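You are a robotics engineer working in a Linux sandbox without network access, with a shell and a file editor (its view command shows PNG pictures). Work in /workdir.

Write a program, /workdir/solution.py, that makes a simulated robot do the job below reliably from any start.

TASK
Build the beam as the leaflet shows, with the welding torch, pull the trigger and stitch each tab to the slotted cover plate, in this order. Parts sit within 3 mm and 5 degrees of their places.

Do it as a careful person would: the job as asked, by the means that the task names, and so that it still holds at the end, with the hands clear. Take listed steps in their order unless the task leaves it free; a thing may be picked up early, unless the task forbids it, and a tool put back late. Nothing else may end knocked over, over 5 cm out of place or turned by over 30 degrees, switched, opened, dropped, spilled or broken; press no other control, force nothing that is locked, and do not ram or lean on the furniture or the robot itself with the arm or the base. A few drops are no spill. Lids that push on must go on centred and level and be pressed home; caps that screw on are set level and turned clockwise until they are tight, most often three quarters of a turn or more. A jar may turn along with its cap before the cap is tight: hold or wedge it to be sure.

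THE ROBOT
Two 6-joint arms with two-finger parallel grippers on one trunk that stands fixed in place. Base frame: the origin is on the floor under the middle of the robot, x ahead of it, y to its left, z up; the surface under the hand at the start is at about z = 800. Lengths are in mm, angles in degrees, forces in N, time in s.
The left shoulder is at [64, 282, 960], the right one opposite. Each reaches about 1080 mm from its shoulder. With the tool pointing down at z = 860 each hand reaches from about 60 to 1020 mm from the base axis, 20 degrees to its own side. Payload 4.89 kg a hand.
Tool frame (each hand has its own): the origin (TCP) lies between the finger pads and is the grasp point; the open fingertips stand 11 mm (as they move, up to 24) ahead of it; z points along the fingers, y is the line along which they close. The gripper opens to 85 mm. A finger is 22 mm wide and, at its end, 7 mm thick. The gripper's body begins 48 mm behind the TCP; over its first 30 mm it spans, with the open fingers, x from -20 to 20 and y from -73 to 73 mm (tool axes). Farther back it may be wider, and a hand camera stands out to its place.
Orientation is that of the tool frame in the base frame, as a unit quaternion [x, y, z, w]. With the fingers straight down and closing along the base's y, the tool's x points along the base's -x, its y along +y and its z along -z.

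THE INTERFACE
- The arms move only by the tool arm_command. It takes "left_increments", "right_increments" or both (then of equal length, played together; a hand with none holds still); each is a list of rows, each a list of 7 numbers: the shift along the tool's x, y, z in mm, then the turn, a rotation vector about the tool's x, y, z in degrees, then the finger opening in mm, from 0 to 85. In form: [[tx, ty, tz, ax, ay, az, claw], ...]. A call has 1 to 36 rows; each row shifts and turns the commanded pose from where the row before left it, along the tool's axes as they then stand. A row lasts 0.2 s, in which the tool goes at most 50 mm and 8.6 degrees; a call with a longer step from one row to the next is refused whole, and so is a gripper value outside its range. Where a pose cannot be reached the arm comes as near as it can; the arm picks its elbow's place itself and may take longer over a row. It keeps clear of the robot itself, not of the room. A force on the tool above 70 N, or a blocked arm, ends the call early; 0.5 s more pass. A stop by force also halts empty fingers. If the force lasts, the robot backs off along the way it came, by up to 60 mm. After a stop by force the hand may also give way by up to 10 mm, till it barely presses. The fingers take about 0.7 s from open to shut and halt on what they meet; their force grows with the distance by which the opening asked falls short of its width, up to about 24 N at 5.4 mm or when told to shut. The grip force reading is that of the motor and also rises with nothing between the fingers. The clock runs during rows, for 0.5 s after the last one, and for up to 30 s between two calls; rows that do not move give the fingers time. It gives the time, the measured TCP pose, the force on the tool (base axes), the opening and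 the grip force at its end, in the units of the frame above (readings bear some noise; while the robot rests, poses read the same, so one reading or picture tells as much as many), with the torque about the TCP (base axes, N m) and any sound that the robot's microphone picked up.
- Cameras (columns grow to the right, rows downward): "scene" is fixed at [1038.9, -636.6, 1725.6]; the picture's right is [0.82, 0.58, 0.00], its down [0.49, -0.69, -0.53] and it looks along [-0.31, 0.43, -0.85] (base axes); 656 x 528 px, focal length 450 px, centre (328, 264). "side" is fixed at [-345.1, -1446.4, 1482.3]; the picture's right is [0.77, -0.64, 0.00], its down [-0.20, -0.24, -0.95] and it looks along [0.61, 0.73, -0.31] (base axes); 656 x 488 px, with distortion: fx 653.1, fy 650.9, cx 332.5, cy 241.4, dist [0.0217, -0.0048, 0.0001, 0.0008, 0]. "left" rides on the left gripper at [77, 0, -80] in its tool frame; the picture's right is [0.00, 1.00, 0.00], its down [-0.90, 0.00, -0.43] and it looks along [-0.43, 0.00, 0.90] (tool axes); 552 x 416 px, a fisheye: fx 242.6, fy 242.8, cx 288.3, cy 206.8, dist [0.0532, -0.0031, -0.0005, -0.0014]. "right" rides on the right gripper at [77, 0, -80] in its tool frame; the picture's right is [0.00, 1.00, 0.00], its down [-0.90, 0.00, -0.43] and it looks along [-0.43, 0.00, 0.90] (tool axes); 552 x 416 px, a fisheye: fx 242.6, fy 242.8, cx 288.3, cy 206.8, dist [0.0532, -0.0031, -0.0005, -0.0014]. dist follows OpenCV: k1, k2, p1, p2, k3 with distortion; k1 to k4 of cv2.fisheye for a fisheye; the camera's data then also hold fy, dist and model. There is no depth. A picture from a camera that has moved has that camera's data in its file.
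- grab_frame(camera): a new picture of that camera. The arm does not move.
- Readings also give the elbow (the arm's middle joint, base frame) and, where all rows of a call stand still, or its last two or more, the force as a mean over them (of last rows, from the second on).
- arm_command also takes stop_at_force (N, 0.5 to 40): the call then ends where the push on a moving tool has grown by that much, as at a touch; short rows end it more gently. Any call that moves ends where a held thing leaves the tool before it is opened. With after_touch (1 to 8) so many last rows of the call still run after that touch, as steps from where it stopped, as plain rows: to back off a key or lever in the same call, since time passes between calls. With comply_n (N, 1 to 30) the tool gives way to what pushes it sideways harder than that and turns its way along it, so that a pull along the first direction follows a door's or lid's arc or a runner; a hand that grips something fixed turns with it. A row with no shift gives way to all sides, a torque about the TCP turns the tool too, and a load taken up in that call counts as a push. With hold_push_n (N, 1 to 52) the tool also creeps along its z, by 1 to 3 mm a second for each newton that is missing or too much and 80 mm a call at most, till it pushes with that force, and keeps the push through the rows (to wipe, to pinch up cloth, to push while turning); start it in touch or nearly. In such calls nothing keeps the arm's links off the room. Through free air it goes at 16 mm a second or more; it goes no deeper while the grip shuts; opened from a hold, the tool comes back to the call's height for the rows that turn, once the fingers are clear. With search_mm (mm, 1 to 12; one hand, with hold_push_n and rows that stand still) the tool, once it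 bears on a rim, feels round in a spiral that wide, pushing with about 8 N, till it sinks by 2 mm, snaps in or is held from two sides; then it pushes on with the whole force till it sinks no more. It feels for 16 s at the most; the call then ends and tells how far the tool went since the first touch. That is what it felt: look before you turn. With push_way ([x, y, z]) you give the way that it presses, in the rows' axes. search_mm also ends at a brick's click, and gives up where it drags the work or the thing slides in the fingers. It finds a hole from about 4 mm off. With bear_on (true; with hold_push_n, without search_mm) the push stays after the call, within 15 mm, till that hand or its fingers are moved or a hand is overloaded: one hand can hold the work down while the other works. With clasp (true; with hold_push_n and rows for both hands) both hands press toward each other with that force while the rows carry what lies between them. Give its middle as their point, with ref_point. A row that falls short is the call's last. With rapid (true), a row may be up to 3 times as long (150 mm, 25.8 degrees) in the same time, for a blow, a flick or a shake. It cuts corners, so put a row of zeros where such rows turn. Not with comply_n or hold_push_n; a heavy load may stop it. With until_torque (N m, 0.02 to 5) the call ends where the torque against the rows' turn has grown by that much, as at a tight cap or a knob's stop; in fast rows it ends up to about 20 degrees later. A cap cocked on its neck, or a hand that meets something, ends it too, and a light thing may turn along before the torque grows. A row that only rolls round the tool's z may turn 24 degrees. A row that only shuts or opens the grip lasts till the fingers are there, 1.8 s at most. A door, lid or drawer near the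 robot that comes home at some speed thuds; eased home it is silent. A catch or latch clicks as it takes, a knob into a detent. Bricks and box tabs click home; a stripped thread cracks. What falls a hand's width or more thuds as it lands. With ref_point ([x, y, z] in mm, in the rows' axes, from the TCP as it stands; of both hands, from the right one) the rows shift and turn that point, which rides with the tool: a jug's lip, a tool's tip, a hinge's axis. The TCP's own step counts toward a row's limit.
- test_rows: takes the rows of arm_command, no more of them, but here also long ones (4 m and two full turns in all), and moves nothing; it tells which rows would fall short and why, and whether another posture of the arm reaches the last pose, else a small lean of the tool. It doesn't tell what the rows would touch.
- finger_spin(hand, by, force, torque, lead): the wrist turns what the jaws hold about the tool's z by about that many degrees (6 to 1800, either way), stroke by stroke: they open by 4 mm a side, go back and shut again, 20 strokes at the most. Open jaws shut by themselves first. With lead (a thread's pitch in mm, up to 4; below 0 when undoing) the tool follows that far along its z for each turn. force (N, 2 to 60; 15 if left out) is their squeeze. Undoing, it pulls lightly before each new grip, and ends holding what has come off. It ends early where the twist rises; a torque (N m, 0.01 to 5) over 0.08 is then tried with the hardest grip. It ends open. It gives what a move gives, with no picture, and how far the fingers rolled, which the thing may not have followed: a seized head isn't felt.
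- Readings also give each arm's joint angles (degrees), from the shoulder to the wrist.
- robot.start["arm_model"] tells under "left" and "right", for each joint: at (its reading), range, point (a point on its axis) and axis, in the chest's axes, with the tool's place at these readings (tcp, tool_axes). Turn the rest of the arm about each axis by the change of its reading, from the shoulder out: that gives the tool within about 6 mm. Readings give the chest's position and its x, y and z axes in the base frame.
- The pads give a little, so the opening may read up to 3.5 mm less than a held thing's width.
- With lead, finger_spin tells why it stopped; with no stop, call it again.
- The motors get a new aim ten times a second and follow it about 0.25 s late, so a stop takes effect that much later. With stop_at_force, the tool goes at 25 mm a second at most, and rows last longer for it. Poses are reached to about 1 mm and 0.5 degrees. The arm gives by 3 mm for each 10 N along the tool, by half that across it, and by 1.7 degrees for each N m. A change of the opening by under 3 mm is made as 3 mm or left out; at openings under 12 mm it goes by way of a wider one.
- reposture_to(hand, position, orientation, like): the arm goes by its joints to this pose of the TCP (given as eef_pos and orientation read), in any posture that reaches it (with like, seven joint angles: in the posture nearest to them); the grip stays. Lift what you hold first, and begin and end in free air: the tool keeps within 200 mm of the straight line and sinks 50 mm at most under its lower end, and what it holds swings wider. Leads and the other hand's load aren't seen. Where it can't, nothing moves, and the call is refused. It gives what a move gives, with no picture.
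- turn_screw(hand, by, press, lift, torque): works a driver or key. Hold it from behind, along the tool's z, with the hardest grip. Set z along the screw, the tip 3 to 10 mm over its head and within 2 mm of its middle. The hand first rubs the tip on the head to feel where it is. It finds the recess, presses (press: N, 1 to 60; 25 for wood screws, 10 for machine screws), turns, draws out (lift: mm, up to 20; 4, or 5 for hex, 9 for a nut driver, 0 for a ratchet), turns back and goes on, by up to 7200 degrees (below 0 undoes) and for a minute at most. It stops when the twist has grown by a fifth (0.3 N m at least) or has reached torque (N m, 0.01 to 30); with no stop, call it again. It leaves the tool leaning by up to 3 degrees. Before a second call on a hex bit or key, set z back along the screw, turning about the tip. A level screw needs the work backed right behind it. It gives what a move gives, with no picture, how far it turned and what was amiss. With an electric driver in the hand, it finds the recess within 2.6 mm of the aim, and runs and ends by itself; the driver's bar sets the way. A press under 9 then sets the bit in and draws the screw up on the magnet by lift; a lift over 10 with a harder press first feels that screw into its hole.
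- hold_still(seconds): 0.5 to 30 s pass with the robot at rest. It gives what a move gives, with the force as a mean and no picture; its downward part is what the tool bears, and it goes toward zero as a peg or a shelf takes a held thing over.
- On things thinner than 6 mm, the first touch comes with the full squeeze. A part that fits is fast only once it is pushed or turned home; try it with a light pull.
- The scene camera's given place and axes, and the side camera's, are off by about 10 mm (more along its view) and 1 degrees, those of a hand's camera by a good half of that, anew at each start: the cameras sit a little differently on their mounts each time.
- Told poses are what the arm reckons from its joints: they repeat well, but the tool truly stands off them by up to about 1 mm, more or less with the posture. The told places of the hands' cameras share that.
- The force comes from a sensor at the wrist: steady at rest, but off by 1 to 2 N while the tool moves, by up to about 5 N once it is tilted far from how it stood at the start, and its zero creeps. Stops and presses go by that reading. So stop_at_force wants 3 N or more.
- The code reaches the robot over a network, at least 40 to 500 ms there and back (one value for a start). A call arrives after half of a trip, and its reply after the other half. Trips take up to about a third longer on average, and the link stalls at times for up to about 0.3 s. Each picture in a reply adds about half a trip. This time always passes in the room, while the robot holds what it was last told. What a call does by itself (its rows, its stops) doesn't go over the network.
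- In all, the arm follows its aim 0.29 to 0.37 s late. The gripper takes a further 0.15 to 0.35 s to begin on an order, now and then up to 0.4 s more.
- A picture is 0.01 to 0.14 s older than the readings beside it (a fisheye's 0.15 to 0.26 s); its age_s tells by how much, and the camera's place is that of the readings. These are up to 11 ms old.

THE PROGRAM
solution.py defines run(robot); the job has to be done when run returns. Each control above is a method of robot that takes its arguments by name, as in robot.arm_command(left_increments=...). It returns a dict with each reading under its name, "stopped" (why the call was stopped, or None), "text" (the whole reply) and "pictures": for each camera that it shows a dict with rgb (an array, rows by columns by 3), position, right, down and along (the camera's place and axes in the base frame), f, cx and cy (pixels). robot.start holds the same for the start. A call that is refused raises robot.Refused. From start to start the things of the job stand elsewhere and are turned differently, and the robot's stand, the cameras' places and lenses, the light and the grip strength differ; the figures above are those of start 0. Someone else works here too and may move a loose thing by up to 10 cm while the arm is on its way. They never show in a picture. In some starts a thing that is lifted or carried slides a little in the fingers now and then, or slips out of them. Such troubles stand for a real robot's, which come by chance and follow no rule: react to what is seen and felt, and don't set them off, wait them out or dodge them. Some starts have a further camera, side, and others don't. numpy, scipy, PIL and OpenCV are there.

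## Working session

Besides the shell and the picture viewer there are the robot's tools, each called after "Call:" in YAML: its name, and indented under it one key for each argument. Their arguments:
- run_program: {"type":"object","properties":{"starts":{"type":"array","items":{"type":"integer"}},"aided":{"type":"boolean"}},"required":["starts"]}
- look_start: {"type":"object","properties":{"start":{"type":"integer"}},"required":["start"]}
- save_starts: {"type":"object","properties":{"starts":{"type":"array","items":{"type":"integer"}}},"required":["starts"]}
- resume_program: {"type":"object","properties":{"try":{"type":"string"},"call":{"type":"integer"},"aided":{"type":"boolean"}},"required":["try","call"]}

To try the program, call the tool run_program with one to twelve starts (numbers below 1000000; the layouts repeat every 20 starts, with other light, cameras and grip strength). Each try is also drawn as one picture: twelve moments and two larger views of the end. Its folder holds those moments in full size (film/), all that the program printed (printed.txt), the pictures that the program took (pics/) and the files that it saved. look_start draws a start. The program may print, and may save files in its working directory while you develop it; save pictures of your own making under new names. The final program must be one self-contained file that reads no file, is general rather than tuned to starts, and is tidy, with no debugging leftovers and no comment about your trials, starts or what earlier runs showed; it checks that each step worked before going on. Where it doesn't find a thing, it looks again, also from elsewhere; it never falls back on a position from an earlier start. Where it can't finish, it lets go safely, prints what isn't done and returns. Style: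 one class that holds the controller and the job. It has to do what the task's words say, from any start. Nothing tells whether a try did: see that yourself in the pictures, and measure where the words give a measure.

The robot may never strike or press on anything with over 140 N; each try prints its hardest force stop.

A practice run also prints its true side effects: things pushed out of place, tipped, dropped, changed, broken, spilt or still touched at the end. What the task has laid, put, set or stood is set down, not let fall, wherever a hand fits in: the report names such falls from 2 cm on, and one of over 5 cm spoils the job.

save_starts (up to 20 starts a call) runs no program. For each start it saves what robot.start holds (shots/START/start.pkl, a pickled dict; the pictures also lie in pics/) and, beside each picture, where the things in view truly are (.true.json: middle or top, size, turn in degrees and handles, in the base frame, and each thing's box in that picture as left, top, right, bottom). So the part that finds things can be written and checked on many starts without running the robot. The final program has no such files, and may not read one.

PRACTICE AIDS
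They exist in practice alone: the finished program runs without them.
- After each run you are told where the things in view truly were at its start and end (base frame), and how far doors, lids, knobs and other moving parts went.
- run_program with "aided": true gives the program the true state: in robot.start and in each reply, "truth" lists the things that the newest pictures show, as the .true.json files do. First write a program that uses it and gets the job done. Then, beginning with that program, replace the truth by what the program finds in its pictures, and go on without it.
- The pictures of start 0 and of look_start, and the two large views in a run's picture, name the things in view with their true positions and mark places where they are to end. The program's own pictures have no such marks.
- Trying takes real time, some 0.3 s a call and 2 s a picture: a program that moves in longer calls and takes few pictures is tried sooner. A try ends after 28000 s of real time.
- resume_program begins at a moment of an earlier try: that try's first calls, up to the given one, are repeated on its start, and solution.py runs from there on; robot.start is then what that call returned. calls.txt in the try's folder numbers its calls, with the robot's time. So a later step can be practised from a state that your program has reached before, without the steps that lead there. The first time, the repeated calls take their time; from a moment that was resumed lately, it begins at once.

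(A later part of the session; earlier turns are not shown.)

```bash
cd /workdir; ls -tr dev | tr '\n' ' '; echo; grep -h -E "^WELDING|^TRIGGER_GRIP|^NECK_GRIP" runs/*/solution.py | uniq -c; for f in runs/*/solution.py; do l=$(grep -h -E "^WELDING" $f | cut -c1-28); echo "${f:5:3} $l"; done | uniq | uniq -f1; awk '$2>330 && $2<375' runs/084_start99/calls.txt | tr '\n' ';'
```

```text
e1.py e2.py e3.py vis.py e4.py e5.py k1.py kin.py k2.py e6.py e7.py e8.py e9.py e10.py e11.py e12.py e13.py e14.py beads.py e15.py e16.py e17.py e18.py glow.py e19.py e20.py k3.py e21.py tx.py e22.py e23.py e24.py e25.py e26.py base.py t1.py t2.py m004left.pkl t3.py t4.py r1.py mk.sh t5.py t6.py t7.py off.py t8.py t9.py t10.py torchfit.pkl k4.py t11.py r2.py t12.py t13.py show.py r3.py crop.py r4.py bd.py t14.py t15.py t16.py t17.py t18.py k5.py r6.py t19.py r7.py t20.py r9.py t21.py dbg.py r5.py t22.py r8.py cnt.py r10.py t23.py t24.py t25.py t26.py t27.py t28.py k6.py e27.py t29.py k7.py t30.py t31.py t32.py t33.py k8.py r11.py full.py sv.py r12.py r13.py d1.py t34.py t36.py r20.py tmp.py t37.py t35.py t39.py d2.py t38.py l1.py final.py fin2.py strips.py strips.pkl st2.py st3.py strips2.pkl st4.py st5.py cont.py wo.py oc.py fin.py cal.py r99.py pr2.py pr.py gs.py 
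      1 NECK_GRIP = NECK @ pose(ry=-10) @ pose(z=-4, rx=180)
      1 TRIGGER_GRIP = pose(38, 2, -23, rx=180)
      1 NECK_GRIP = NECK @ pose(ry=-10) @ pose(z=-4, rx=180)
      1 TRIGGER_GRIP = pose(38, 2, -23, rx=180)
      1 NECK_GRIP = NECK @ pose(ry=-10) @ pose(z=-4, rx=180)
      1 TRIGGER_GRIP = pose(38, 2, -23, rx=180)
      1 NECK_GRIP = NECK @ pose(ry=-10) @ pose(z=-4, rx=180)
      1 TRIGGER_GRIP = pose(38, 2, -23, rx=180)
      1 NECK_GRIP = NECK @ pose(ry=-10) @ pose(z=-4, rx=180)
      1 TRIGGER_GRIP = pose(38, 2, -23, rx=180)
      1 NECK_GRIP = NECK @ pose(ry=-10) @ pose(z=-4, rx=180)
      1 TRIGGER_GRIP = pose(38, 2, -23, rx=180)
      1 WELDING = vec(8, 44, 25)  # the torch's yaw, pitch and roll
      1 NECK_GRIP = NECK @ pose(ry=-10) @ pose(z=5, rx=180)
      1 TRIGGER_GRIP = pose(38, 2, -23, rx=180)
      1 WELDING = vec(8, 44, 25)  # the torch's yaw, pitch and roll
      1 NECK_GRIP = NECK @ pose(ry=-10) @ pose(z=5, rx=180)
      1 TRIGGER_GRIP = pose(38, 2, -23, rx=180)
      1 WELDING = vec(15, 55, 10)  # the torch's yaw, pitch and roll
      1 NECK_GRIP = NECK @ pose(ry=-10) @ pose(z=5, rx=180)
      1 TRIGGER_GRIP = pose(38, 2, -23, rx=180)
      1 WELDING = vec(15, 55, 22)  # the torch's yaw, pitch and roll
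      1 NECK_GRIP = NECK @ pose(ry=-10) @ pose(z=5, rx=180)
      1 TRIGGER_GRIP = pose(38, 2, -23, rx=180)
      1 WELDING = vec(15, 55, 22)  # the torch's yaw, pitch and roll
      1 NECK_GRIP = NECK @ pose(ry=-10) @ pose(z=5, rx=180)
      1 TRIGGER_GRIP = pose(38, 2, -23, rx=180)
      1 WELDING = vec(15, 55, 22)  # the torch's yaw, pitch and roll
      1 NECK_GRIP = NECK @ pose(ry=-10) @ pose(z=5, rx=180)
      1 TRIGGER_GRIP = pose(38, 2, -23, rx=180)
      1 WELDING = vec(15, 55, 22)  # the torch's yaw, pitch and roll
      1 NECK_GRIP = NECK @ pose(ry=-10) @ pose(z=5, rx=180)
      1 TRIGGER_GRIP = pose(38, 2, -23, rx=180)
      1 WELDING = vec(15, 55, 22)  # the torch's yaw, pitch and roll
      1 NECK_GRIP = NECK @ pose(ry=-10) @ pose(z=5, rx=180)
      1 TRIGGER_GRIP = pose(38, 2, -23, rx=180)
      1 WELDING = vec(15, 55, 22)  # the torch's yaw, pitch and roll
      1 NECK_GRIP = NECK @ pose(ry=-10) @ pose(z=5, rx=180)
      1 TRIGGER_GRIP = pose(38, 2, -23, rx=180)
      1 WELDING = vec(15, 55, 22)  # the torch's yaw, pitch and roll
      1 NECK_GRIP = NECK @ pose(ry=-10) @ pose(z=5, rx=180)
      1 TRIGGER_GRIP = pose(38, 2, -23, rx=180)
      1 WELDING = vec(15, 55, 22)  # the torch's yaw, pitch and roll
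      1 NECK_GRIP = NECK @ pose(ry=-10) @ pose(z=5, rx=180)
      1 TRIGGER_GRIP = pose(38, 2, -23, rx=180)
      1 WELDING = vec(15, 55, 22)  # the torch's yaw, pitch and roll
      1 NECK_GRIP = NECK @ pose(ry=-10) @ pose(z=5, rx=180)
      1 TRIGGER_GRIP = pose(38, 2, -23, rx=180)
      1 WELDING = vec(15, 55, 22)  # the torch's yaw, pitch and roll
      1 NECK_GRIP = NECK @ pose(ry=-10) @ pose(z=5, rx=180)
      1 TRIGGER_GRIP = pose(38, 2, -23, rx=180)
      1 WELDING = vec(15, 55, 22)  # the torch's yaw, pitch and roll
      1 NECK_GRIP = NECK @ pose(ry=-10) @ pose(z=5, rx=180)
      1 TRIGGER_GRIP = pose(38, 2, -23, rx=180)
      1 WELDING = vec(15, 55, 22)  # the torch's yaw, pitch and roll
      1 NECK_GRIP = NECK @ pose(ry=-10) @ pose(z=5, rx=180)
      1 TRIGGER_GRIP = pose(38, 2, -23, rx=180)
      1 WELDING = vec(15, 55, 22)  # the torch's yaw, pitch and roll
      1 NECK_GRIP = NECK @ pose(ry=-10) @ pose(z=5, rx=180)
      1 TRIGGER_GRIP = pose(38, 2, -23, rx=180)
      1 WELDING = vec(15, 55, 22)  # the torch's yaw, pitch and roll
      1 NECK_GRIP = NECK @ pose(ry=-10) @ pose(z=5, rx=180)
      1 TRIGGER_GRIP = pose(38, 2, -23, rx=180)
      1 WELDING = vec(15, 55, 22)  # the torch's yaw, pitch and roll
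      1 NECK_GRIP = NECK @ pose(ry=-10) @ pose(z=5, rx=180)
      1 TRIGGER_GRIP = pose(38, 2, -23, rx=180)
      1 WELDING = vec(-8, 38, 29)  # the torch's yaw, pitch and roll
      1 NECK_GRIP = NECK @ pose(ry=-10) @ pose(z=5, rx=180)
      1 TRIGGER_GRIP = pose(38, 2, -23, rx=180)
      1 WELDING = vec(-8, 38, 29)  # the torch's yaw, pitch and roll
      1 NECK_GRIP = NECK @ pose(ry=-10) @ pose(z=5, rx=180)
      1 TRIGGER_GRIP = pose(38, 2, -23, rx=180)
      1 WELDING = vec(-8, 38, 29)  # the torch's yaw, pitch and roll
      1 NECK_GRIP = NECK @ pose(ry=-10) @ pose(z=5, rx=180)
      1 TRIGGER_GRIP = pose(38, 2, -23, rx=180)
      1 WELDING = vec(-8, 38, 29)  # the torch's yaw, pitch and roll
      1 NECK_GRIP = NECK @ pose(ry=-10) @ pose(z=5, rx=180)
      1 TRIGGER_GRIP = pose(38, 2, -23, rx=180)
      1 WELDING = vec(-8, 38, 29)  # the torch's yaw, pitch and roll
      1 NECK_GRIP = NECK @ pose(ry=-10) @ pose(z=5, rx=180)
      1 TRIGGER_GRIP = pose(38, 2, -23, rx=180)
      1 WELDING = vec(-8, 38, 29)  # the torch's yaw, pitch and roll
      1 NECK_GRIP = NECK @ pose(ry=-10) @ pose(z=5, rx=180)
      1 TRIGGER_GRIP = pose(38, 2, -23, rx=180)
      1 WELDING = vec(-8, 38, 29)  # the torch's yaw, pitch and roll
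      1 NECK_GRIP = NECK @ pose(ry=-10) @ pose(z=5, rx=180)
      1 TRIGGER_GRIP = pose(38, 2, -23, rx=180)
      1 WELDING = vec(-8, 38, 29)  # the torch's yaw, pitch and roll
      1 NECK_GRIP = NECK @ pose(ry=-10) @ pose(z=5, rx=180)
      1 TRIGGER_GRIP = pose(38, 2, -23, rx=180)
      1 WELDING = vec(-8, 38, 29)  # the torch's yaw, pitch and roll
      1 NECK_GRIP = NECK @ pose(ry=-10) @ pose(z=5, rx=180)
      1 TRIGGER_GRIP = pose(38, 2, -23, rx=180)
      1 WELDING = vec(-8, 38, 29)  # the torch's yaw, pitch and roll
      1 NECK_GRIP = NECK @ pose(ry=-10) @ pose(z=5, rx=180)
      1 TRIGGER_GRIP = pose(38, 2, -23, rx=180)
      1 WELDING = vec(-8, 38, 29)  # the torch's yaw, pitch and roll
      1 NECK_GRIP = NECK @ pose(ry=-10) @ pose(z=5, rx=180)
      1 TRIGGER_GRIP = pose(38, 2, -23, rx=180)
      1 WELDING = vec(-8, 38, 29)  # the torch's yaw, pitch and roll
      1 NECK_GRIP = NECK @ pose(ry=-10) @ pose(z=5, rx=180)
      1 TRIGGER_GRIP = pose(38, 2, -23, rx=180)
      1 WELDING = vec(-8, 38, 29)  # the torch's yaw, pitch and roll
      1 NECK_GRIP = NECK @ pose(ry=-10) @ pose(z=5, rx=180)
      1 TRIGGER_GRIP = pose(38, 2, -23, rx=180)
      1 WELDING = vec(-8, 38, 29)  # the torch's yaw, pitch and roll
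      1 NECK_GRIP = NECK @ pose(ry=-10) @ pose(z=5, rx=180)
      1 TRIGGER_GRIP = pose(38, 2, -23, rx=180)
      1 WELDING = vec(-8, 38, 29)  # the torch's yaw, pitch and roll
      1 NECK_GRIP = NECK @ pose(ry=-10) @ pose(z=5, rx=180)
      1 TRIGGER_GRIP = pose(38, 2, -23, rx=180)
      1 WELDING = vec(-8, 38, 29)  # the torch's yaw, pitch and roll
      1 NECK_GRIP = NECK @ pose(ry=-10) @ pose(z=5, rx=180)
      1 TRIGGER_GRIP = pose(38, 2, -23, rx=180)
      1 WELDING = vec(-8, 38, 29)  # the torch's yaw, pitch and roll
      1 NECK_GRIP = NECK @ pose(ry=-10) @ pose(z=5, rx=180)
      1 TRIGGER_GRIP = pose(38, 2, -23, rx=180)
      1 WELDING = vec(-8, 38, 29)  # the torch's yaw, pitch and roll
      1 NECK_GRIP = NECK @ pose(ry=-10) @ pose(z=5, rx=180)
      1 TRIGGER_GRIP = pose(38, 2, -23, rx=180)
      1 WELDING = vec(-8, 38, 29)  # the torch's yaw, pitch and roll
      1 NECK_GRIP = NECK @ pose(ry=-10) @ pose(z=5, rx=180)
      1 TRIGGER_GRIP = pose(38, 2, -23, rx=180)
      1 WELDING = vec(-8, 38, 29)  # the torch's yaw, pitch and roll
      1 NECK_GRIP = NECK @ pose(ry=-10) @ pose(z=5, rx=180)
      1 TRIGGER_GRIP = pose(38, 2, -23, rx=180)
      1 WELDING = vec(-8, 38, 29)  # the torch's yaw, pitch and roll
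      1 NECK_GRIP = NECK @ pose(ry=-10) @ pose(z=5, rx=180)
      1 TRIGGER_GRIP = pose(38, 2, -23, rx=180)
      1 WELDING = vec(-8, 38, 29)  # the torch's yaw, pitch and roll
      1 NECK_GRIP = NECK @ pose(ry=-10) @ pose(z=5, rx=180)
      1 TRIGGER_GRIP = pose(38, 2, -23, rx=180)
      1 WELDING = vec(-8, 38, 29)  # the torch's yaw, pitch and roll
      1 NECK_GRIP = NECK @ pose(ry=-10) @ pose(z=5, rx=180)
      1 TRIGGER_GRIP = pose(38, 2, -23, rx=180)
      1 WELDING = vec(-8, 38, 29)  # the torch's yaw, pitch and roll
      1 NECK_GRIP = NECK @ pose(ry=-10) @ pose(z=5, rx=180)
      1 TRIGGER_GRIP = pose(38, 2, -23, rx=180)
      1 WELDING = vec(-8, 38, 29)  # the torch's yaw, pitch and roll
      1 NECK_GRIP = NECK @ pose(ry=-10) @ pose(z=5, rx=180)
      1 TRIGGER_GRIP = pose(38, 2, -23, rx=180)
      1 WELDING = vec(-8, 38, 29)  # the torch's yaw, pitch and roll
      1 NECK_GRIP = NECK @ pose(ry=-10) @ pose(z=5, rx=180)
      1 TRIGGER_GRIP = pose(38, 2, -23, rx=180)
      1 WELDING = vec(-8, 38, 29)  # the torch's yaw, pitch and roll
      1 NECK_GRIP = NECK @ pose(ry=-10) @ pose(z=5, rx=180)
      1 TRIGGER_GRIP = pose(38, 2, -23, rx=180)
      1 WELDING = vec(-8, 38, 29)  # the torch's yaw, pitch and roll
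      1 NECK_GRIP = NECK @ pose(ry=-10) @ pose(z=5, rx=180)
      1 TRIGGER_GRIP = pose(38, 2, -23, rx=180)
      1 WELDING = vec(-8, 38, 29)  # the torch's yaw, pitch and roll
      1 NECK_GRIP = NECK @ pose(ry=-10) @ pose(z=5, rx=180)
      1 TRIGGER_GRIP = pose(38, 2, -23, rx=180)
      1 WELDING = vec(-8, 38, 29)  # the torch's yaw, pitch and roll
      1 NECK_GRIP = NECK @ pose(ry=-10) @ pose(z=5, rx=180)
      1 TRIGGER_GRIP = pose(38, 2, -23, rx=180)
      1 WELDING = vec(-8, 38, 29)  # the torch's yaw, pitch and roll
      1 NECK_GRIP = NECK @ pose(ry=-10) @ pose(z=5, rx=180)
      1 TRIGGER_GRIP = pose(38, 2, -23, rx=180)
      1 WELDING = vec(-8, 38, 29)  # the torch's yaw, pitch and roll
      1 NECK_GRIP = NECK @ pose(ry=-10) @ pose(z=5, rx=180)
      1 TRIGGER_GRIP = pose(38, 2, -23, rx=180)
      1 WELDING = vec(-8, 38, 29)  # the torch's yaw, pitch and roll
      1 NECK_GRIP = NECK @ pose(ry=-10) @ pose(z=5, rx=180)
      1 TRIGGER_GRIP = pose(38, 2, -23, rx=180)
      1 WELDING = vec(-8, 38, 29)  # the torch's yaw, pitch and roll
      1 NECK_GRIP = NECK @ pose(ry=-10) @ pose(z=5, rx=180)
      1 TRIGGER_GRIP = pose(38, 2, -23, rx=180)
      1 WELDING = vec(-8, 38, 29)  # the torch's yaw, pitch and roll
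      1 NECK_GRIP = NECK @ pose(ry=-10) @ pose(z=5, rx=180)
      1 TRIGGER_GRIP = pose(38, 2, -23, rx=180)
      1 WELDING = vec(-8, 38, 29)  # the torch's yaw, pitch and roll
      1 NECK_GRIP = NECK @ pose(ry=-10) @ pose(z=5, rx=180)
      1 TRIGGER_GRIP = pose(38, 2, -23, rx=180)
      1 WELDING = vec(-8, 38, 29)  # the torch's yaw, pitch and roll
      1 NECK_GRIP = NECK @ pose(ry=-10) @ pose(z=5, rx=180)
      1 TRIGGER_GRIP = pose(38, 2, -23, rx=180)
      1 WELDING = vec(-8, 38, 29)  # the torch's yaw, pitch and roll
      1 NECK_GRIP = NECK @ pose(ry=-10) @ pose(z=5, rx=180)
      1 TRIGGER_GRIP = pose(38, 2, -23, rx=180)
      1 WELDING = vec(-8, 38, 29)  # the torch's yaw, pitch and roll
      1 NECK_GRIP = NECK @ pose(ry=-10) @ pose(z=5, rx=180)
      1 TRIGGER_GRIP = pose(38, 2, -23, rx=180)
      1 WELDING = vec(-8, 38, 29)  # the torch's yaw, pitch and roll
      1 NECK_GRIP = NECK @ pose(ry=-10) @ pose(z=5, rx=180)
      1 TRIGGER_GRIP = pose(38, 2, -23, rx=180)
      1 WELDING = vec(-8, 38, 29)  # the torch's yaw, pitch and roll
      1 NECK_GRIP = NECK @ pose(ry=-10) @ pose(z=5, rx=180)
      1 TRIGGER_GRIP = pose(38, 2, -23, rx=180)
      1 WELDING = vec(-8, 38, 29)  # the torch's yaw, pitch and roll
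      1 NECK_GRIP = NECK @ pose(ry=-10) @ pose(z=5, rx=180)
      1 TRIGGER_GRIP = pose(38, 2, -23, rx=180)
      1 WELDING = vec(-8, 38, 29)  # the torch's yaw, pitch and roll
      1 NECK_GRIP = NECK @ pose(ry=-10) @ pose(z=5, rx=180)
      1 TRIGGER_GRIP = pose(38, 2, -23, rx=180)
      1 WELDING = vec(-8, 38, 29)  # the torch's yaw, pitch and roll
      1 NECK_GRIP = NECK @ pose(ry=-10) @ pose(z=5, rx=180)
      1 TRIGGER_GRIP = pose(38, 2, -23, rx=180)
      1 WELDING = vec(-8, 38, 29)  # the torch's yaw, pitch and roll
      1 NECK_GRIP = NECK @ pose(ry=-10) @ pose(z=5, rx=180)
      1 TRIGGER_GRIP = pose(38, 2, -23, rx=180)
      1 WELDING = vec(-8, 38, 29)  # the torch's yaw, pitch and roll
      1 NECK_GRIP = NECK @ pose(ry=-10) @ pose(z=5, rx=180)
      1 TRIGGER_GRIP = pose(38, 2, -23, rx=180)
      1 WELDING = vec(-8, 38, 29)  # the torch's yaw, pitch and roll
      1 NECK_GRIP = NECK @ pose(ry=-10) @ pose(z=5, rx=180)
      1 TRIGGER_GRIP = pose(38, 2, -23, rx=180)
      1 WELDING = vec(-8, 38, 29)  # the torch's yaw, pitch and roll
      1 NECK_GRIP = NECK @ pose(ry=-10) @ pose(z=5, rx=180)
      1 TRIGGER_GRIP = pose(38, 2, -23, rx=180)
      1 WELDING = vec(-8, 38, 29)  # the torch's yaw, pitch and roll
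      1 NECK_GRIP = NECK @ pose(ry=-10) @ pose(z=5, rx=180)
      1 TRIGGER_GRIP = pose(38, 2, -23, rx=180)
      1 WELDING = vec(-8, 38, 29)  # the torch's yaw, pitch and roll
      1 NECK_GRIP = NECK @ pose(ry=-10) @ pose(z=5, rx=180)
      1 TRIGGER_GRIP = pose(38, 2, -23, rx=180)
      1 WELDING = vec(-8, 38, 29)  # the torch's yaw, pitch and roll
      1 NECK_GRIP = NECK @ pose(ry=-10) @ pose(z=5, rx=180)
      1 TRIGGER_GRIP = pose(38, 2, -23, rx=180)
      1 WELDING = vec(-8, 38, 29)  # the torch's yaw, pitch and roll
      1 NECK_GRIP = NECK @ pose(ry=-10) @ pose(z=5, rx=180)
      1 TRIGGER_GRIP = pose(38, 2, -23, rx=180)
      1 WELDING = vec(-8, 38, 29)  # the torch's yaw, pitch and roll
      1 NECK_GRIP = NECK @ pose(ry=-10) @ pose(z=5, rx=180)
      1 TRIGGER_GRIP = pose(38, 2, -23, rx=180)
      1 WELDING = vec(-8, 38, 29)  # the torch's yaw, pitch and roll
      1 NECK_GRIP = NECK @ pose(ry=-10) @ pose(z=5, rx=180)
      1 TRIGGER_GRIP = pose(38, 2, -23, rx=180)
      1 WELDING = vec(-8, 38, 29)  # the torch's yaw, pitch and roll
      1 NECK_GRIP = NECK @ pose(ry=-10) @ pose(z=5, rx=180)
      1 TRIGGER_GRIP = pose(38, 2, -23, rx=180)
      1 WELDING = vec(-8, 38, 29)  # the torch's yaw, pitch and roll
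      1 NECK_GRIP = NECK @ pose(ry=-10) @ pose(z=5, rx=180)
      1 TRIGGER_GRIP = pose(38, 2, -23, rx=180)
      1 WELDING = vec(-8, 38, 29)  # the torch's yaw, pitch and roll
      1 NECK_GRIP = NECK @ pose(ry=-10) @ pose(z=5, rx=180)
      1 TRIGGER_GRIP = pose(38, 2, -23, rx=180)
      1 WELDING = vec(-8, 38, 29)  # the torch's yaw, pitch and roll
      1 NECK_GRIP = NECK @ pose(ry=-10) @ pose(z=5, rx=180)
      1 TRIGGER_GRIP = pose(38, 2, -23, rx=180)
      1 WELDING = vec(-8, 38, 29)  # the torch's yaw, pitch and roll
      1 NECK_GRIP = NECK @ pose(ry=-10) @ pose(z=5, rx=180)
      1 TRIGGER_GRIP = pose(38, 2, -23, rx=180)
      1 WELDING = vec(-8, 38, 29)  # the torch's yaw, pitch and roll
      1 NECK_GRIP = NECK @ pose(ry=-10) @ pose(z=5, rx=180)
      1 TRIGGER_GRIP = pose(38, 2, -23, rx=180)
      1 WELDING = vec(-8, 38, 29)  # the torch's yaw, pitch and roll
      1 NECK_GRIP = NECK @ pose(ry=-10) @ pose(z=5, rx=180)
      1 TRIGGER_GRIP = pose(38, 2, -23, rx=180)
      1 WELDING = vec(-8, 38, 29)  # the torch's yaw, pitch and roll
      1 NECK_GRIP = NECK @ pose(ry=-10) @ pose(z=5, rx=180)
      1 TRIGGER_GRIP = pose(38, 2, -23, rx=180)
      1 WELDING = vec(-8, 38, 29)  # the torch's yaw, pitch and roll
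      1 NECK_GRIP = NECK @ pose(ry=-10) @ pose(z=5, rx=180)
      1 TRIGGER_GRIP = pose(38, 2, -23, rx=180)
      1 WELDING = vec(-8, 38, 29)  # the torch's yaw, pitch and roll
      1 NECK_GRIP = NECK @ pose(ry=-10) @ pose(z=5, rx=180)
      1 TRIGGER_GRIP = pose(38, 2, -23, rx=180)
      1 WELDING = vec(-8, 38, 29)  # the torch's yaw, pitch and roll
      1 NECK_GRIP = NECK @ pose(ry=-10) @ pose(z=5, rx=180)
      1 TRIGGER_GRIP = pose(38, 2, -23, rx=180)
      1 WELDING = vec(-8, 38, 29)  # the torch's yaw, pitch and roll
      1 NECK_GRIP = NECK @ pose(ry=-10) @ pose(z=5, rx=180)
      1 TRIGGER_GRIP = pose(38, 2, -23, rx=180)
      1 WELDING = vec(-8, 38, 29)  # the torch's yaw, pitch and roll
      1 NECK_GRIP = NECK @ pose(ry=-10) @ pose(z=5, rx=180)
      1 TRIGGER_GRIP = pose(38, 2, -23, rx=180)
      1 WELDING = vec(-8, 38, 29)  # the torch's yaw, pitch and roll
      1 NECK_GRIP = NECK @ pose(ry=-10) @ pose(z=5, rx=180)
      1 TRIGGER_GRIP = pose(38, 2, -23, rx=180)
      1 WELDING = vec(-8, 38, 29)  # the torch's yaw, pitch and roll
      1 NECK_GRIP = NECK @ pose(ry=-10) @ pose(z=5, rx=180)
      1 TRIGGER_GRIP = pose(38, 2, -23, rx=180)
      1 WELDING = vec(-8, 38, 29)  # the torch's yaw, pitch and roll
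      1 NECK_GRIP = NECK @ pose(ry=-10) @ pose(z=5, rx=180)
      1 TRIGGER_GRIP = pose(38, 2, -23, rx=180)
      1 WELDING = vec(-8, 38, 29)  # the torch's yaw, pitch and roll
      1 NECK_GRIP = NECK @ pose(ry=-10) @ pose(z=5, rx=180)
      1 TRIGGER_GRIP = pose(38, 2, -23, rx=180)
      1 WELDING = vec(-8, 38, 29)  # the torch's yaw, pitch and roll
      1 NECK_GRIP = NECK @ pose(ry=-10) @ pose(z=5, rx=180)
      1 TRIGGER_GRIP = pose(38, 2, -23, rx=180)
      1 WELDING = vec(-8, 38, 29)  # the torch's yaw, pitch and roll
      1 NECK_GRIP = NECK @ pose(ry=-10) @ pose(z=5, rx=180)
      1 TRIGGER_GRIP = pose(38, 2, -23, rx=180)
      1 WELDING = vec(-8, 38, 29)  # the torch's yaw, pitch and roll
      1 NECK_GRIP = NECK @ pose(ry=-10) @ pose(z=5, rx=180)
      1 TRIGGER_GRIP = pose(38, 2, -23, rx=180)
      1 WELDING = vec(-8, 38, 29)  # the torch's yaw, pitch and roll
      1 NECK_GRIP = NECK @ pose(ry=-10) @ pose(z=5, rx=180)
      1 TRIGGER_GRIP = pose(38, 2, -23, rx=180)
      1 WELDING = vec(-8, 38, 29)  # the torch's yaw, pitch and roll
      1 NECK_GRIP = NECK @ pose(ry=-10) @ pose(z=5, rx=180)
      1 TRIGGER_GRIP = pose(38, 2, -23, rx=180)
      1 WELDING = vec(-8, 38, 29)  # the torch's yaw, pitch and roll
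      1 NECK_GRIP = NECK @ pose(ry=-10) @ pose(z=5, rx=180)
      1 TRIGGER_GRIP = pose(38, 2, -23, rx=180)
      1 WELDING = vec(-8, 38, 29)  # the torch's yaw, pitch and roll
      1 NECK_GRIP = NECK @ pose(ry=-10) @ pose(z=5, rx=180)
      1 TRIGGER_GRIP = pose(38, 2, -23, rx=180)
      1 WELDING = vec(-8, 38, 29)  # the torch's yaw, pitch and roll
      1 NECK_GRIP = NECK @ pose(ry=-10) @ pose(z=5, rx=180)
      1 TRIGGER_GRIP = pose(38, 2, -23, rx=180)
      1 WELDING = vec(-8, 38, 29)  # the torch's yaw, pitch and roll
      1 NECK_GRIP = NECK @ pose(ry=-10) @ pose(z=5, rx=180)
      1 TRIGGER_GRIP = pose(38, 2, -23, rx=180)
      1 WELDING = vec(-8, 38, 29)  # the torch's yaw, pitch and roll
      1 NECK_GRIP = NECK @ pose(ry=-10) @ pose(z=5, rx=180)
      1 TRIGGER_GRIP = pose(38, 2, -23, rx=180)
      1 WELDING = vec(-8, 38, 29)  # the torch's yaw, pitch and roll
      1 NECK_GRIP = NECK @ pose(ry=-10) @ pose(z=5, rx=180)
      1 TRIGGER_GRIP = pose(38, 2, -23, rx=180)
      1 WELDING = vec(-8, 38, 29)  # the torch's yaw, pitch and roll
      1 NECK_GRIP = NECK @ pose(ry=-10) @ pose(z=5, rx=180)
      1 TRIGGER_GRIP = pose(38, 2, -23, rx=180)
      1 WELDING = vec(-8, 38, 29)  # the torch's yaw, pitch and roll
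      1 NECK_GRIP = NECK @ pose(ry=-10) @ pose(z=5, rx=180)
      1 TRIGGER_GRIP = pose(38, 2, -23, rx=180)
      1 WELDING = vec(-8, 38, 29)  # the torch's yaw, pitch and roll
      1 NECK_GRIP = NECK @ pose(ry=-10) @ pose(z=5, rx=180)
      1 TRIGGER_GRIP = pose(38, 2, -23, rx=180)
      1 WELDING = vec(-8, 38, 29)  # the torch's yaw, pitch and roll
      1 NECK_GRIP = NECK @ pose(ry=-10) @ pose(z=5, rx=180)
      1 TRIGGER_GRIP = pose(38, 2, -23, rx=180)
      1 WELDING = vec(-8, 38, 29)  # the torch's yaw, pitch and roll
      1 NECK_GRIP = NECK @ pose(ry=-10) @ pose(z=5, rx=180)
      1 TRIGGER_GRIP = pose(38, 2, -23, rx=180)
      1 WELDING = vec(-8, 38, 29)  # the torch's yaw, pitch and roll
      1 NECK_GRIP = NECK @ pose(ry=-10) @ pose(z=5, rx=180)
      1 TRIGGER_GRIP = pose(38, 2, -23, rx=180)
      1 WELDING = vec(-8, 38, 29)  # the torch's yaw, pitch and roll
      1 NECK_GRIP = NECK @ pose(ry=-10) @ pose(z=5, rx=180)
      1 TRIGGER_GRIP = pose(38, 2, -23, rx=180)
      1 WELDING = vec(-8, 38, 29)  # the torch's yaw, pitch and roll
      1 NECK_GRIP = NECK @ pose(ry=-10) @ pose(z=5, rx=180)
      1 TRIGGER_GRIP = pose(38, 2, -23, rx=180)
      1 WELDING = vec(-8, 38, 29)  # the torch's yaw, pitch and roll
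      1 NECK_GRIP = NECK @ pose(ry=-10) @ pose(z=5, rx=180)
      1 TRIGGER_GRIP = pose(38, 2, -23, rx=180)
      1 WELDING = vec(-8, 38, 29)  # the torch's yaw, pitch and roll
      1 NECK_GRIP = NECK @ pose(ry=-10) @ pose(z=5, rx=180)
      1 TRIGGER_GRIP = pose(38, 2, -23, rx=180)
      1 WELDING = vec(-8, 38, 29)  # the torch's yaw, pitch and roll
      1 NECK_GRIP = NECK @ pose(ry=-10) @ pose(z=5, rx=180)
      1 TRIGGER_GRIP = pose(38, 2, -23, rx=180)
      1 WELDING = vec(-8, 38, 29)  # the torch's yaw, pitch and roll
      1 NECK_GRIP = NECK @ pose(ry=-10) @ pose(z=5, rx=180)
      1 TRIGGER_GRIP = pose(38, 2, -23, rx=180)
      1 WELDING = vec(-8, 38, 29)  # the torch's yaw, pitch and roll
      1 NECK_GRIP = NECK @ pose(ry=-10) @ pose(z=5, rx=180)
      1 TRIGGER_GRIP = pose(38, 2, -23, rx=180)
      1 WELDING = vec(-8, 38, 29)  # the torch's yaw, pitch and roll
      1 NECK_GRIP = NECK @ pose(ry=-10) @ pose(z=5, rx=180)
      1 TRIGGER_GRIP = pose(38, 2, -23, rx=180)
      1 WELDING = vec(-8, 38, 29)  # the torch's yaw, pitch and roll
      1 NECK_GRIP = NECK @ pose(ry=-10) @ pose(z=5, rx=180)
      1 TRIGGER_GRIP = pose(38, 2, -23, rx=180)
      1 WELDING = vec(-8, 38, 29)  # the torch's yaw, pitch and roll
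      1 NECK_GRIP = NECK @ pose(ry=-10) @ pose(z=5, rx=180)
      1 TRIGGER_GRIP = pose(38, 2, -23, rx=180)
      1 WELDING = vec(-8, 38, 29)  # the torch's yaw, pitch and roll
      1 NECK_GRIP = NECK @ pose(ry=-10) @ pose(z=5, rx=180)
      1 TRIGGER_GRIP = pose(38, 2, -23, rx=180)
      1 WELDING = vec(-8, 38, 29)  # the torch's yaw, pitch and roll
      1 NECK_GRIP = NECK @ pose(ry=-10) @ pose(z=5, rx=180)
      1 TRIGGER_GRIP = pose(38, 2, -23, rx=180)
      1 WELDING = vec(-8, 38, 29)  # the torch's yaw, pitch and roll
      1 NECK_GRIP = NECK @ pose(ry=-10) @ pose(z=5, rx=180)
      1 TRIGGER_GRIP = pose(38, 2, -23, rx=180)
      1 WELDING = vec(-8, 38, 29)  # the torch's yaw, pitch and roll
002 
039 WELDING = vec(8, 44, 25)  # 
041 WELDING = vec(15, 55, 10)  #
042 WELDING = vec(15, 55, 22)  #
057 WELDING = vec(-8, 38, 29)  #
187 331.6 s arm_command;188 335.2 s arm_command;189 335.5 s grab_frame;190 338.2 s arm_command;191 338.4 s grab_frame;192 340.7 s arm_command;193 342.1 s arm_command;194 343.5 s arm_command;195 344.9 s arm_command;196 347.0 s arm_command;197 349.4 s arm_command;198 350.8 s arm_command;199 352.2 s arm_command;200 352.4 s grab_frame;201 354.5 s arm_command;202 357.7 s arm_command;203 360.1 s arm_command;204 360.3 s grab_frame;
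```

```bash
cd /workdir && ls && wc -l src/*.py && cat src/p0_head.py
```

```text
__pycache__
dev
final_072.py
final_084.py
pics
runs
shots
solution.py
src
src_bak_071
src_bak_077
src_bak_084
start0
  186 src/p0_head.py
  146 src/p1_move.py
  198 src/p2_see.py
  143 src/p3_find.py
   86 src/p3_search.py
  253 src/p4_build.py
  155 src/p5_torch.py
  144 src/p6_weld.py
   48 src/p7_job.py
    4 src/p9_run.py
 1363 total
"""Builds the tab-and-slot beam in its jig, then stitches each tab to the cover plate with the welding torch.

Everything is measured with the hand cameras by fitting edge models of the things to their pictures.
Poses are 4 x 4 matrices; lengths are in mm, angles in degrees.
"""
from types import SimpleNamespace

import cv2
import numpy as np
from scipy.optimize import least_squares
from scipy.spatial.transform import Rotation


def vec(*values):
    return np.array(values, float)


def unit(v):
    return v / (np.linalg.norm(v, axis=-1, keepdims=True) + 1e-12)


def pose(x=0., y=0., z=0., rx=0., ry=0., rz=0.):
    """A shift and a rotation vector as a pose."""
    T = np.eye(4)
    T[:3, :3] = Rotation.from_rotvec([rx, ry, rz], degrees=True).as_matrix()
    T[:3, 3] = x, y, z
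    return T


def parts_of(T):
    """The six numbers that give this pose."""
    return np.r_[T[:3, 3], Rotation.from_matrix(T[:3, :3]).as_rotvec(degrees=True)]


def inv(T):
    return np.linalg.inv(T)


def apply(T, points):
    return np.asarray(points, float) @ T[:3, :3].T + T[:3, 3]


def placed(T, position):
    """The orientation of T at another position."""
    T = T.copy()
    T[:3, 3] = position
    return T


def between(start, goal, share, about=None):
    """The pose at this share of the way from start to goal, on which the origin or the point about goes straight."""
    pivot = pose() if about is None else pose(*apply(inv(start), about))
    return start @ pivot @ pose(*share * parts_of(inv(start @ pivot) @ goal @ pivot)) @ inv(pivot)


def heading(T):
    return np.degrees(np.arctan2(T[1, 0], T[0, 0]))


def distinct(scored, count):
    """Of (score, pose) pairs, so many of the best poses that are not alike."""
    best = []
    for _, T in sorted(scored, key=lambda pair: -pair[0]):
        if len(best) < count and all(np.linalg.norm((T - B)[:3, 3]) > 15 or T[:3, 0] @ B[:3, 0] < .97 for B in best):
            best.append(T)
    return best


def fingertips(opening):
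    """How far the fingertips stand ahead of the TCP."""
    return 24 - 13 * (opening / 85) ** 2


def propped(pitch, roll=0.):
    """How a lying torch is moved when its nozzle rests on something and only its rear end on the table."""
    return pose(-110, 0, 16) @ pose(ry=-pitch) @ pose(rx=roll) @ pose(110, 0, -16)


def spread(**spans):
    """A grid of changes of pose; each of x, y, z, rx, ry, rz that is named takes (farthest, step)."""
    axes = [np.arange(-far, far + step / 2, step)
            for far, step in (spans.get(name, (0, 1)) for name in ('x', 'y', 'z', 'rx', 'ry', 'rz'))]
    return np.stack(np.meshgrid(*axes), -1).reshape(-1, 6)


def solid(boxes, step=5.):
    """A model made of boxes (x0, x1, y0, y1, z0, z1), with points along the outer edges of their union."""
    boxes = np.sort(np.array(boxes, float).reshape(-1, 3, 2), axis=2)
    points, ways, outward = [], [], []
    for box in boxes:
        for k in range(3):
            i, j = (k + 1) % 3, (k + 2) % 3
            count = max(1, round(np.ptp(box[k]) / step))
            for side_i in (0, 1):
                for side_j in (0, 1):
                    p, out = np.zeros((count, 3)), np.zeros((count, 3))
                    p[:, k] = box[k, 0] + (np.arange(count) + .5) / count * np.ptp(box[k])
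                    p[:, i], p[:, j] = box[i, side_i], box[j, side_j]
                    out[:, i], out[:, j] = 2 * side_i - 1, 2 * side_j - 1
                    beside = [p + .05 * out * (1 - 2 * np.eye(3)[flip]) for flip in (i, j, k)]
                    covered = np.array([((q[:, None] > boxes[..., 0]) & (q[:, None] < boxes[..., 1])).all(2).any(1)
                                        for q in beside]).any(0)
                    points += list(p[~covered])
                    outward += list(out[~covered])
                    ways += [np.eye(3)[k]] * int((~covered).sum())
    return SimpleNamespace(boxes=boxes, points=np.array(points), ways=np.array(ways), outward=np.array(outward),
                           flanks=None)


def lathed(flanks, rings, core, step=3.):
    """A model that is round about x, from its flanks (x0, radius0, x1, radius1), edges (x, radius) and core box."""
    turn = np.radians(np.arange(0, 360, 12))
    circle = np.stack([0 * turn, np.cos(turn), np.sin(turn)], 1)
    outward = np.concatenate([circle] * len(rings))
    points = np.concatenate([vec(x, 0, 0) + radius * circle for x, radius in rings])
    samples = [(x0 + k * (x1 - x0), r0 + k * (r1 - r0), (r1 - r0) / (x1 - x0)) for x0, r0, x1, r1 in flanks
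               for k in np.arange(.5 * step, x1 - x0, step) / (x1 - x0)]
    return SimpleNamespace(boxes=vec(*core).reshape(1, 3, 2), points=points, ways=np.cross(vec(1, 0, 0), outward),
                           outward=outward, flanks=np.array(samples))


def comb(length, gaps, width):
    """The stretches of a length that remain between gaps of this width."""
    cuts = [-length / 2] + [g + s * width / 2 for g in gaps for s in (-1, 1)] + [length / 2]
    return list(zip(cuts[::2], cuts[1::2]))


# Each thing's x runs along its length, and its origin is in the middle of its underside.
TABLE_Z = 800.
STATIONS = (-75., -25., 25., 75.)
RAIL = solid([(-100, 100, -2, 2, 0, 20)] + [(a, b, -2, 2, 20, 38.6) for a, b in comb(200, STATIONS, 4.8)]
             + [(a, b, -2, 2, 38.6, 40) for a, b in comb(200, STATIONS, 7)], 4)
RIB = solid([(-35, 35, -2, 2, 20, 40), (-10, 10, -2, 2, 40, 43.6), (-9, 9, -1.1, 1.1, 43.6, 45)]
            + [(a, b, -2, 2, 0, 20) for a, b in comb(70, (-20, 20), 4.8)], 3)
COVER = solid([(-100, 100, s * 10.85, s * 25, 0, 5) for s in (-1, 1)]
              + [(a, b, -10.85, 10.85, 0, 5) for a, b in comb(200, STATIONS, 5.7)], 2.5)
JIG = solid([(-120, 120, -60, 60, 0, 12)]
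            + [(e * 88, e * 100.7, y + s * 2.7, y + s * 8, 12, 26) for e in (-1, 1) for y in (-20, 20) for s in (-1, 1)]
            + [(e * 100.7, e * 105.7, y - 8, y + 8, 12, 26) for e in (-1, 1) for y in (-20, 20)], 4)
RAIL_HOLDERS, RIB_HOLDERS = (72, 112), (-81, -27, 27, 81)
BOARD = solid([(-115, 115, -130, 130, 0, 9)] + [(-104, 104, y - 6.5, y + 6.5, 9, 18) for y in RAIL_HOLDERS]
              + [(x - 6.5, x + 6.5, -37, 41, 9, 18) for x in RIB_HOLDERS], 7)

HERE = np.eye(4)

# The torch's x runs along its handle, and its y points to the trigger. The nozzle's origin is the wire's tip.
HANDLE = lathed([(-54, 15.3, -42, 17.4), (9, 16.5, 21, 16.2), (21, 16.2, 45, 18), (45, 18, 65, 17.6),
                 (65, 17.6, 79, 14.8), (83, 15, 89, 15)], [(81.5, 14.7), (91.5, 13.7)], (-58, 92, -11, 11, -11, 11))
TRIGGER = solid([(26.2, 61.4, 19.8, 25.8, -5, 5)], 3)
NOZZLE = lathed([(-89, 10.5, -77, 12), (-64, 13.7, -54, 13.6), (-49, 11.4, -33, 11), (-33, 11, -15, 9.1)],
                [(-92.8, 8.4), (-72.8, 12.3), (-13, 8.6)], (-92, -14, -5, 5, -5, 5), 2)
TIP = pose(317.8, 91.5, 0, rz=38)
TORCH = [(HANDLE, HERE), (TRIGGER, HERE), (NOZZLE, TIP)]
LYING = pose(z=16.3, ry=.55)
NECK = TIP @ pose(-104)
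CARRY_GRIP = pose(-7, 0, 8.5, ry=-15) @ pose(rx=180)
NECK_GRIP = NECK @ pose(ry=-10) @ pose(z=5, rx=180)
TRIGGER_GRIP = pose(38, 2, -23, rx=180)

NOZZLE_SCREEN = vec(-100, -11, -12, 12, -12, 12, -13, 1, -1.2, 1.2, -1.2, 1.2).reshape(2, 3, 2)
COVER_TOP = 57.
STRIKE, FINISH = 13., -9.5  # across the plate: just beyond one end of a slot, and at the other end of its tab
WELDING = vec(-8, 38, 29)  # the torch's yaw, pitch and roll
WIRE_SLOPE = 41.  # much flatter, and the nozzle's rim would touch before the wire
BEAD = vec(-8, 8, -16, 21, 57.5, 58).reshape(1, 3, 2)

DOWN = np.diag([-1., 1., -1., 1.])
CAMERA_AT = vec(77, 0, -80)
CAMERA_ALONG = vec(-.43, 0, .903)
CAMERA_OFFSET = vec(0, -35.1, -105.3)  # CAMERA_AT along the camera's own axes
WRIST = vec(-45, 100, -45, 45, -300, -65).reshape(1, 3, 2)
WRIST_ROLL = 171.
CARRY_Z = 925.
UPRIGHT = .75  # the cosine of the most that a part may lean to be gripped from above
FEELING = ((0, 0), (.8, 0), (-.8, 0), (0, 1), (0, -1), (1.6, 0), (-1.6, 0), (1, 1), (-1, -1), (1, -1), (-1, 1))
HANDS = ('left', 'right')
OTHER = {'left': 'right', 'right': 'left'}
WAYS = np.array([pose(rz=turn)[:3, 0] for turn in np.arange(0, 180, 22.5)] + [(0, 0, 1)]
                + [(pose(rz=turn) @ pose(ry=45))[:3, 0] for turn in range(0, 360, 90)])


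class Trouble(Exception):
    """A step did not work."""


class BeamJob:
```

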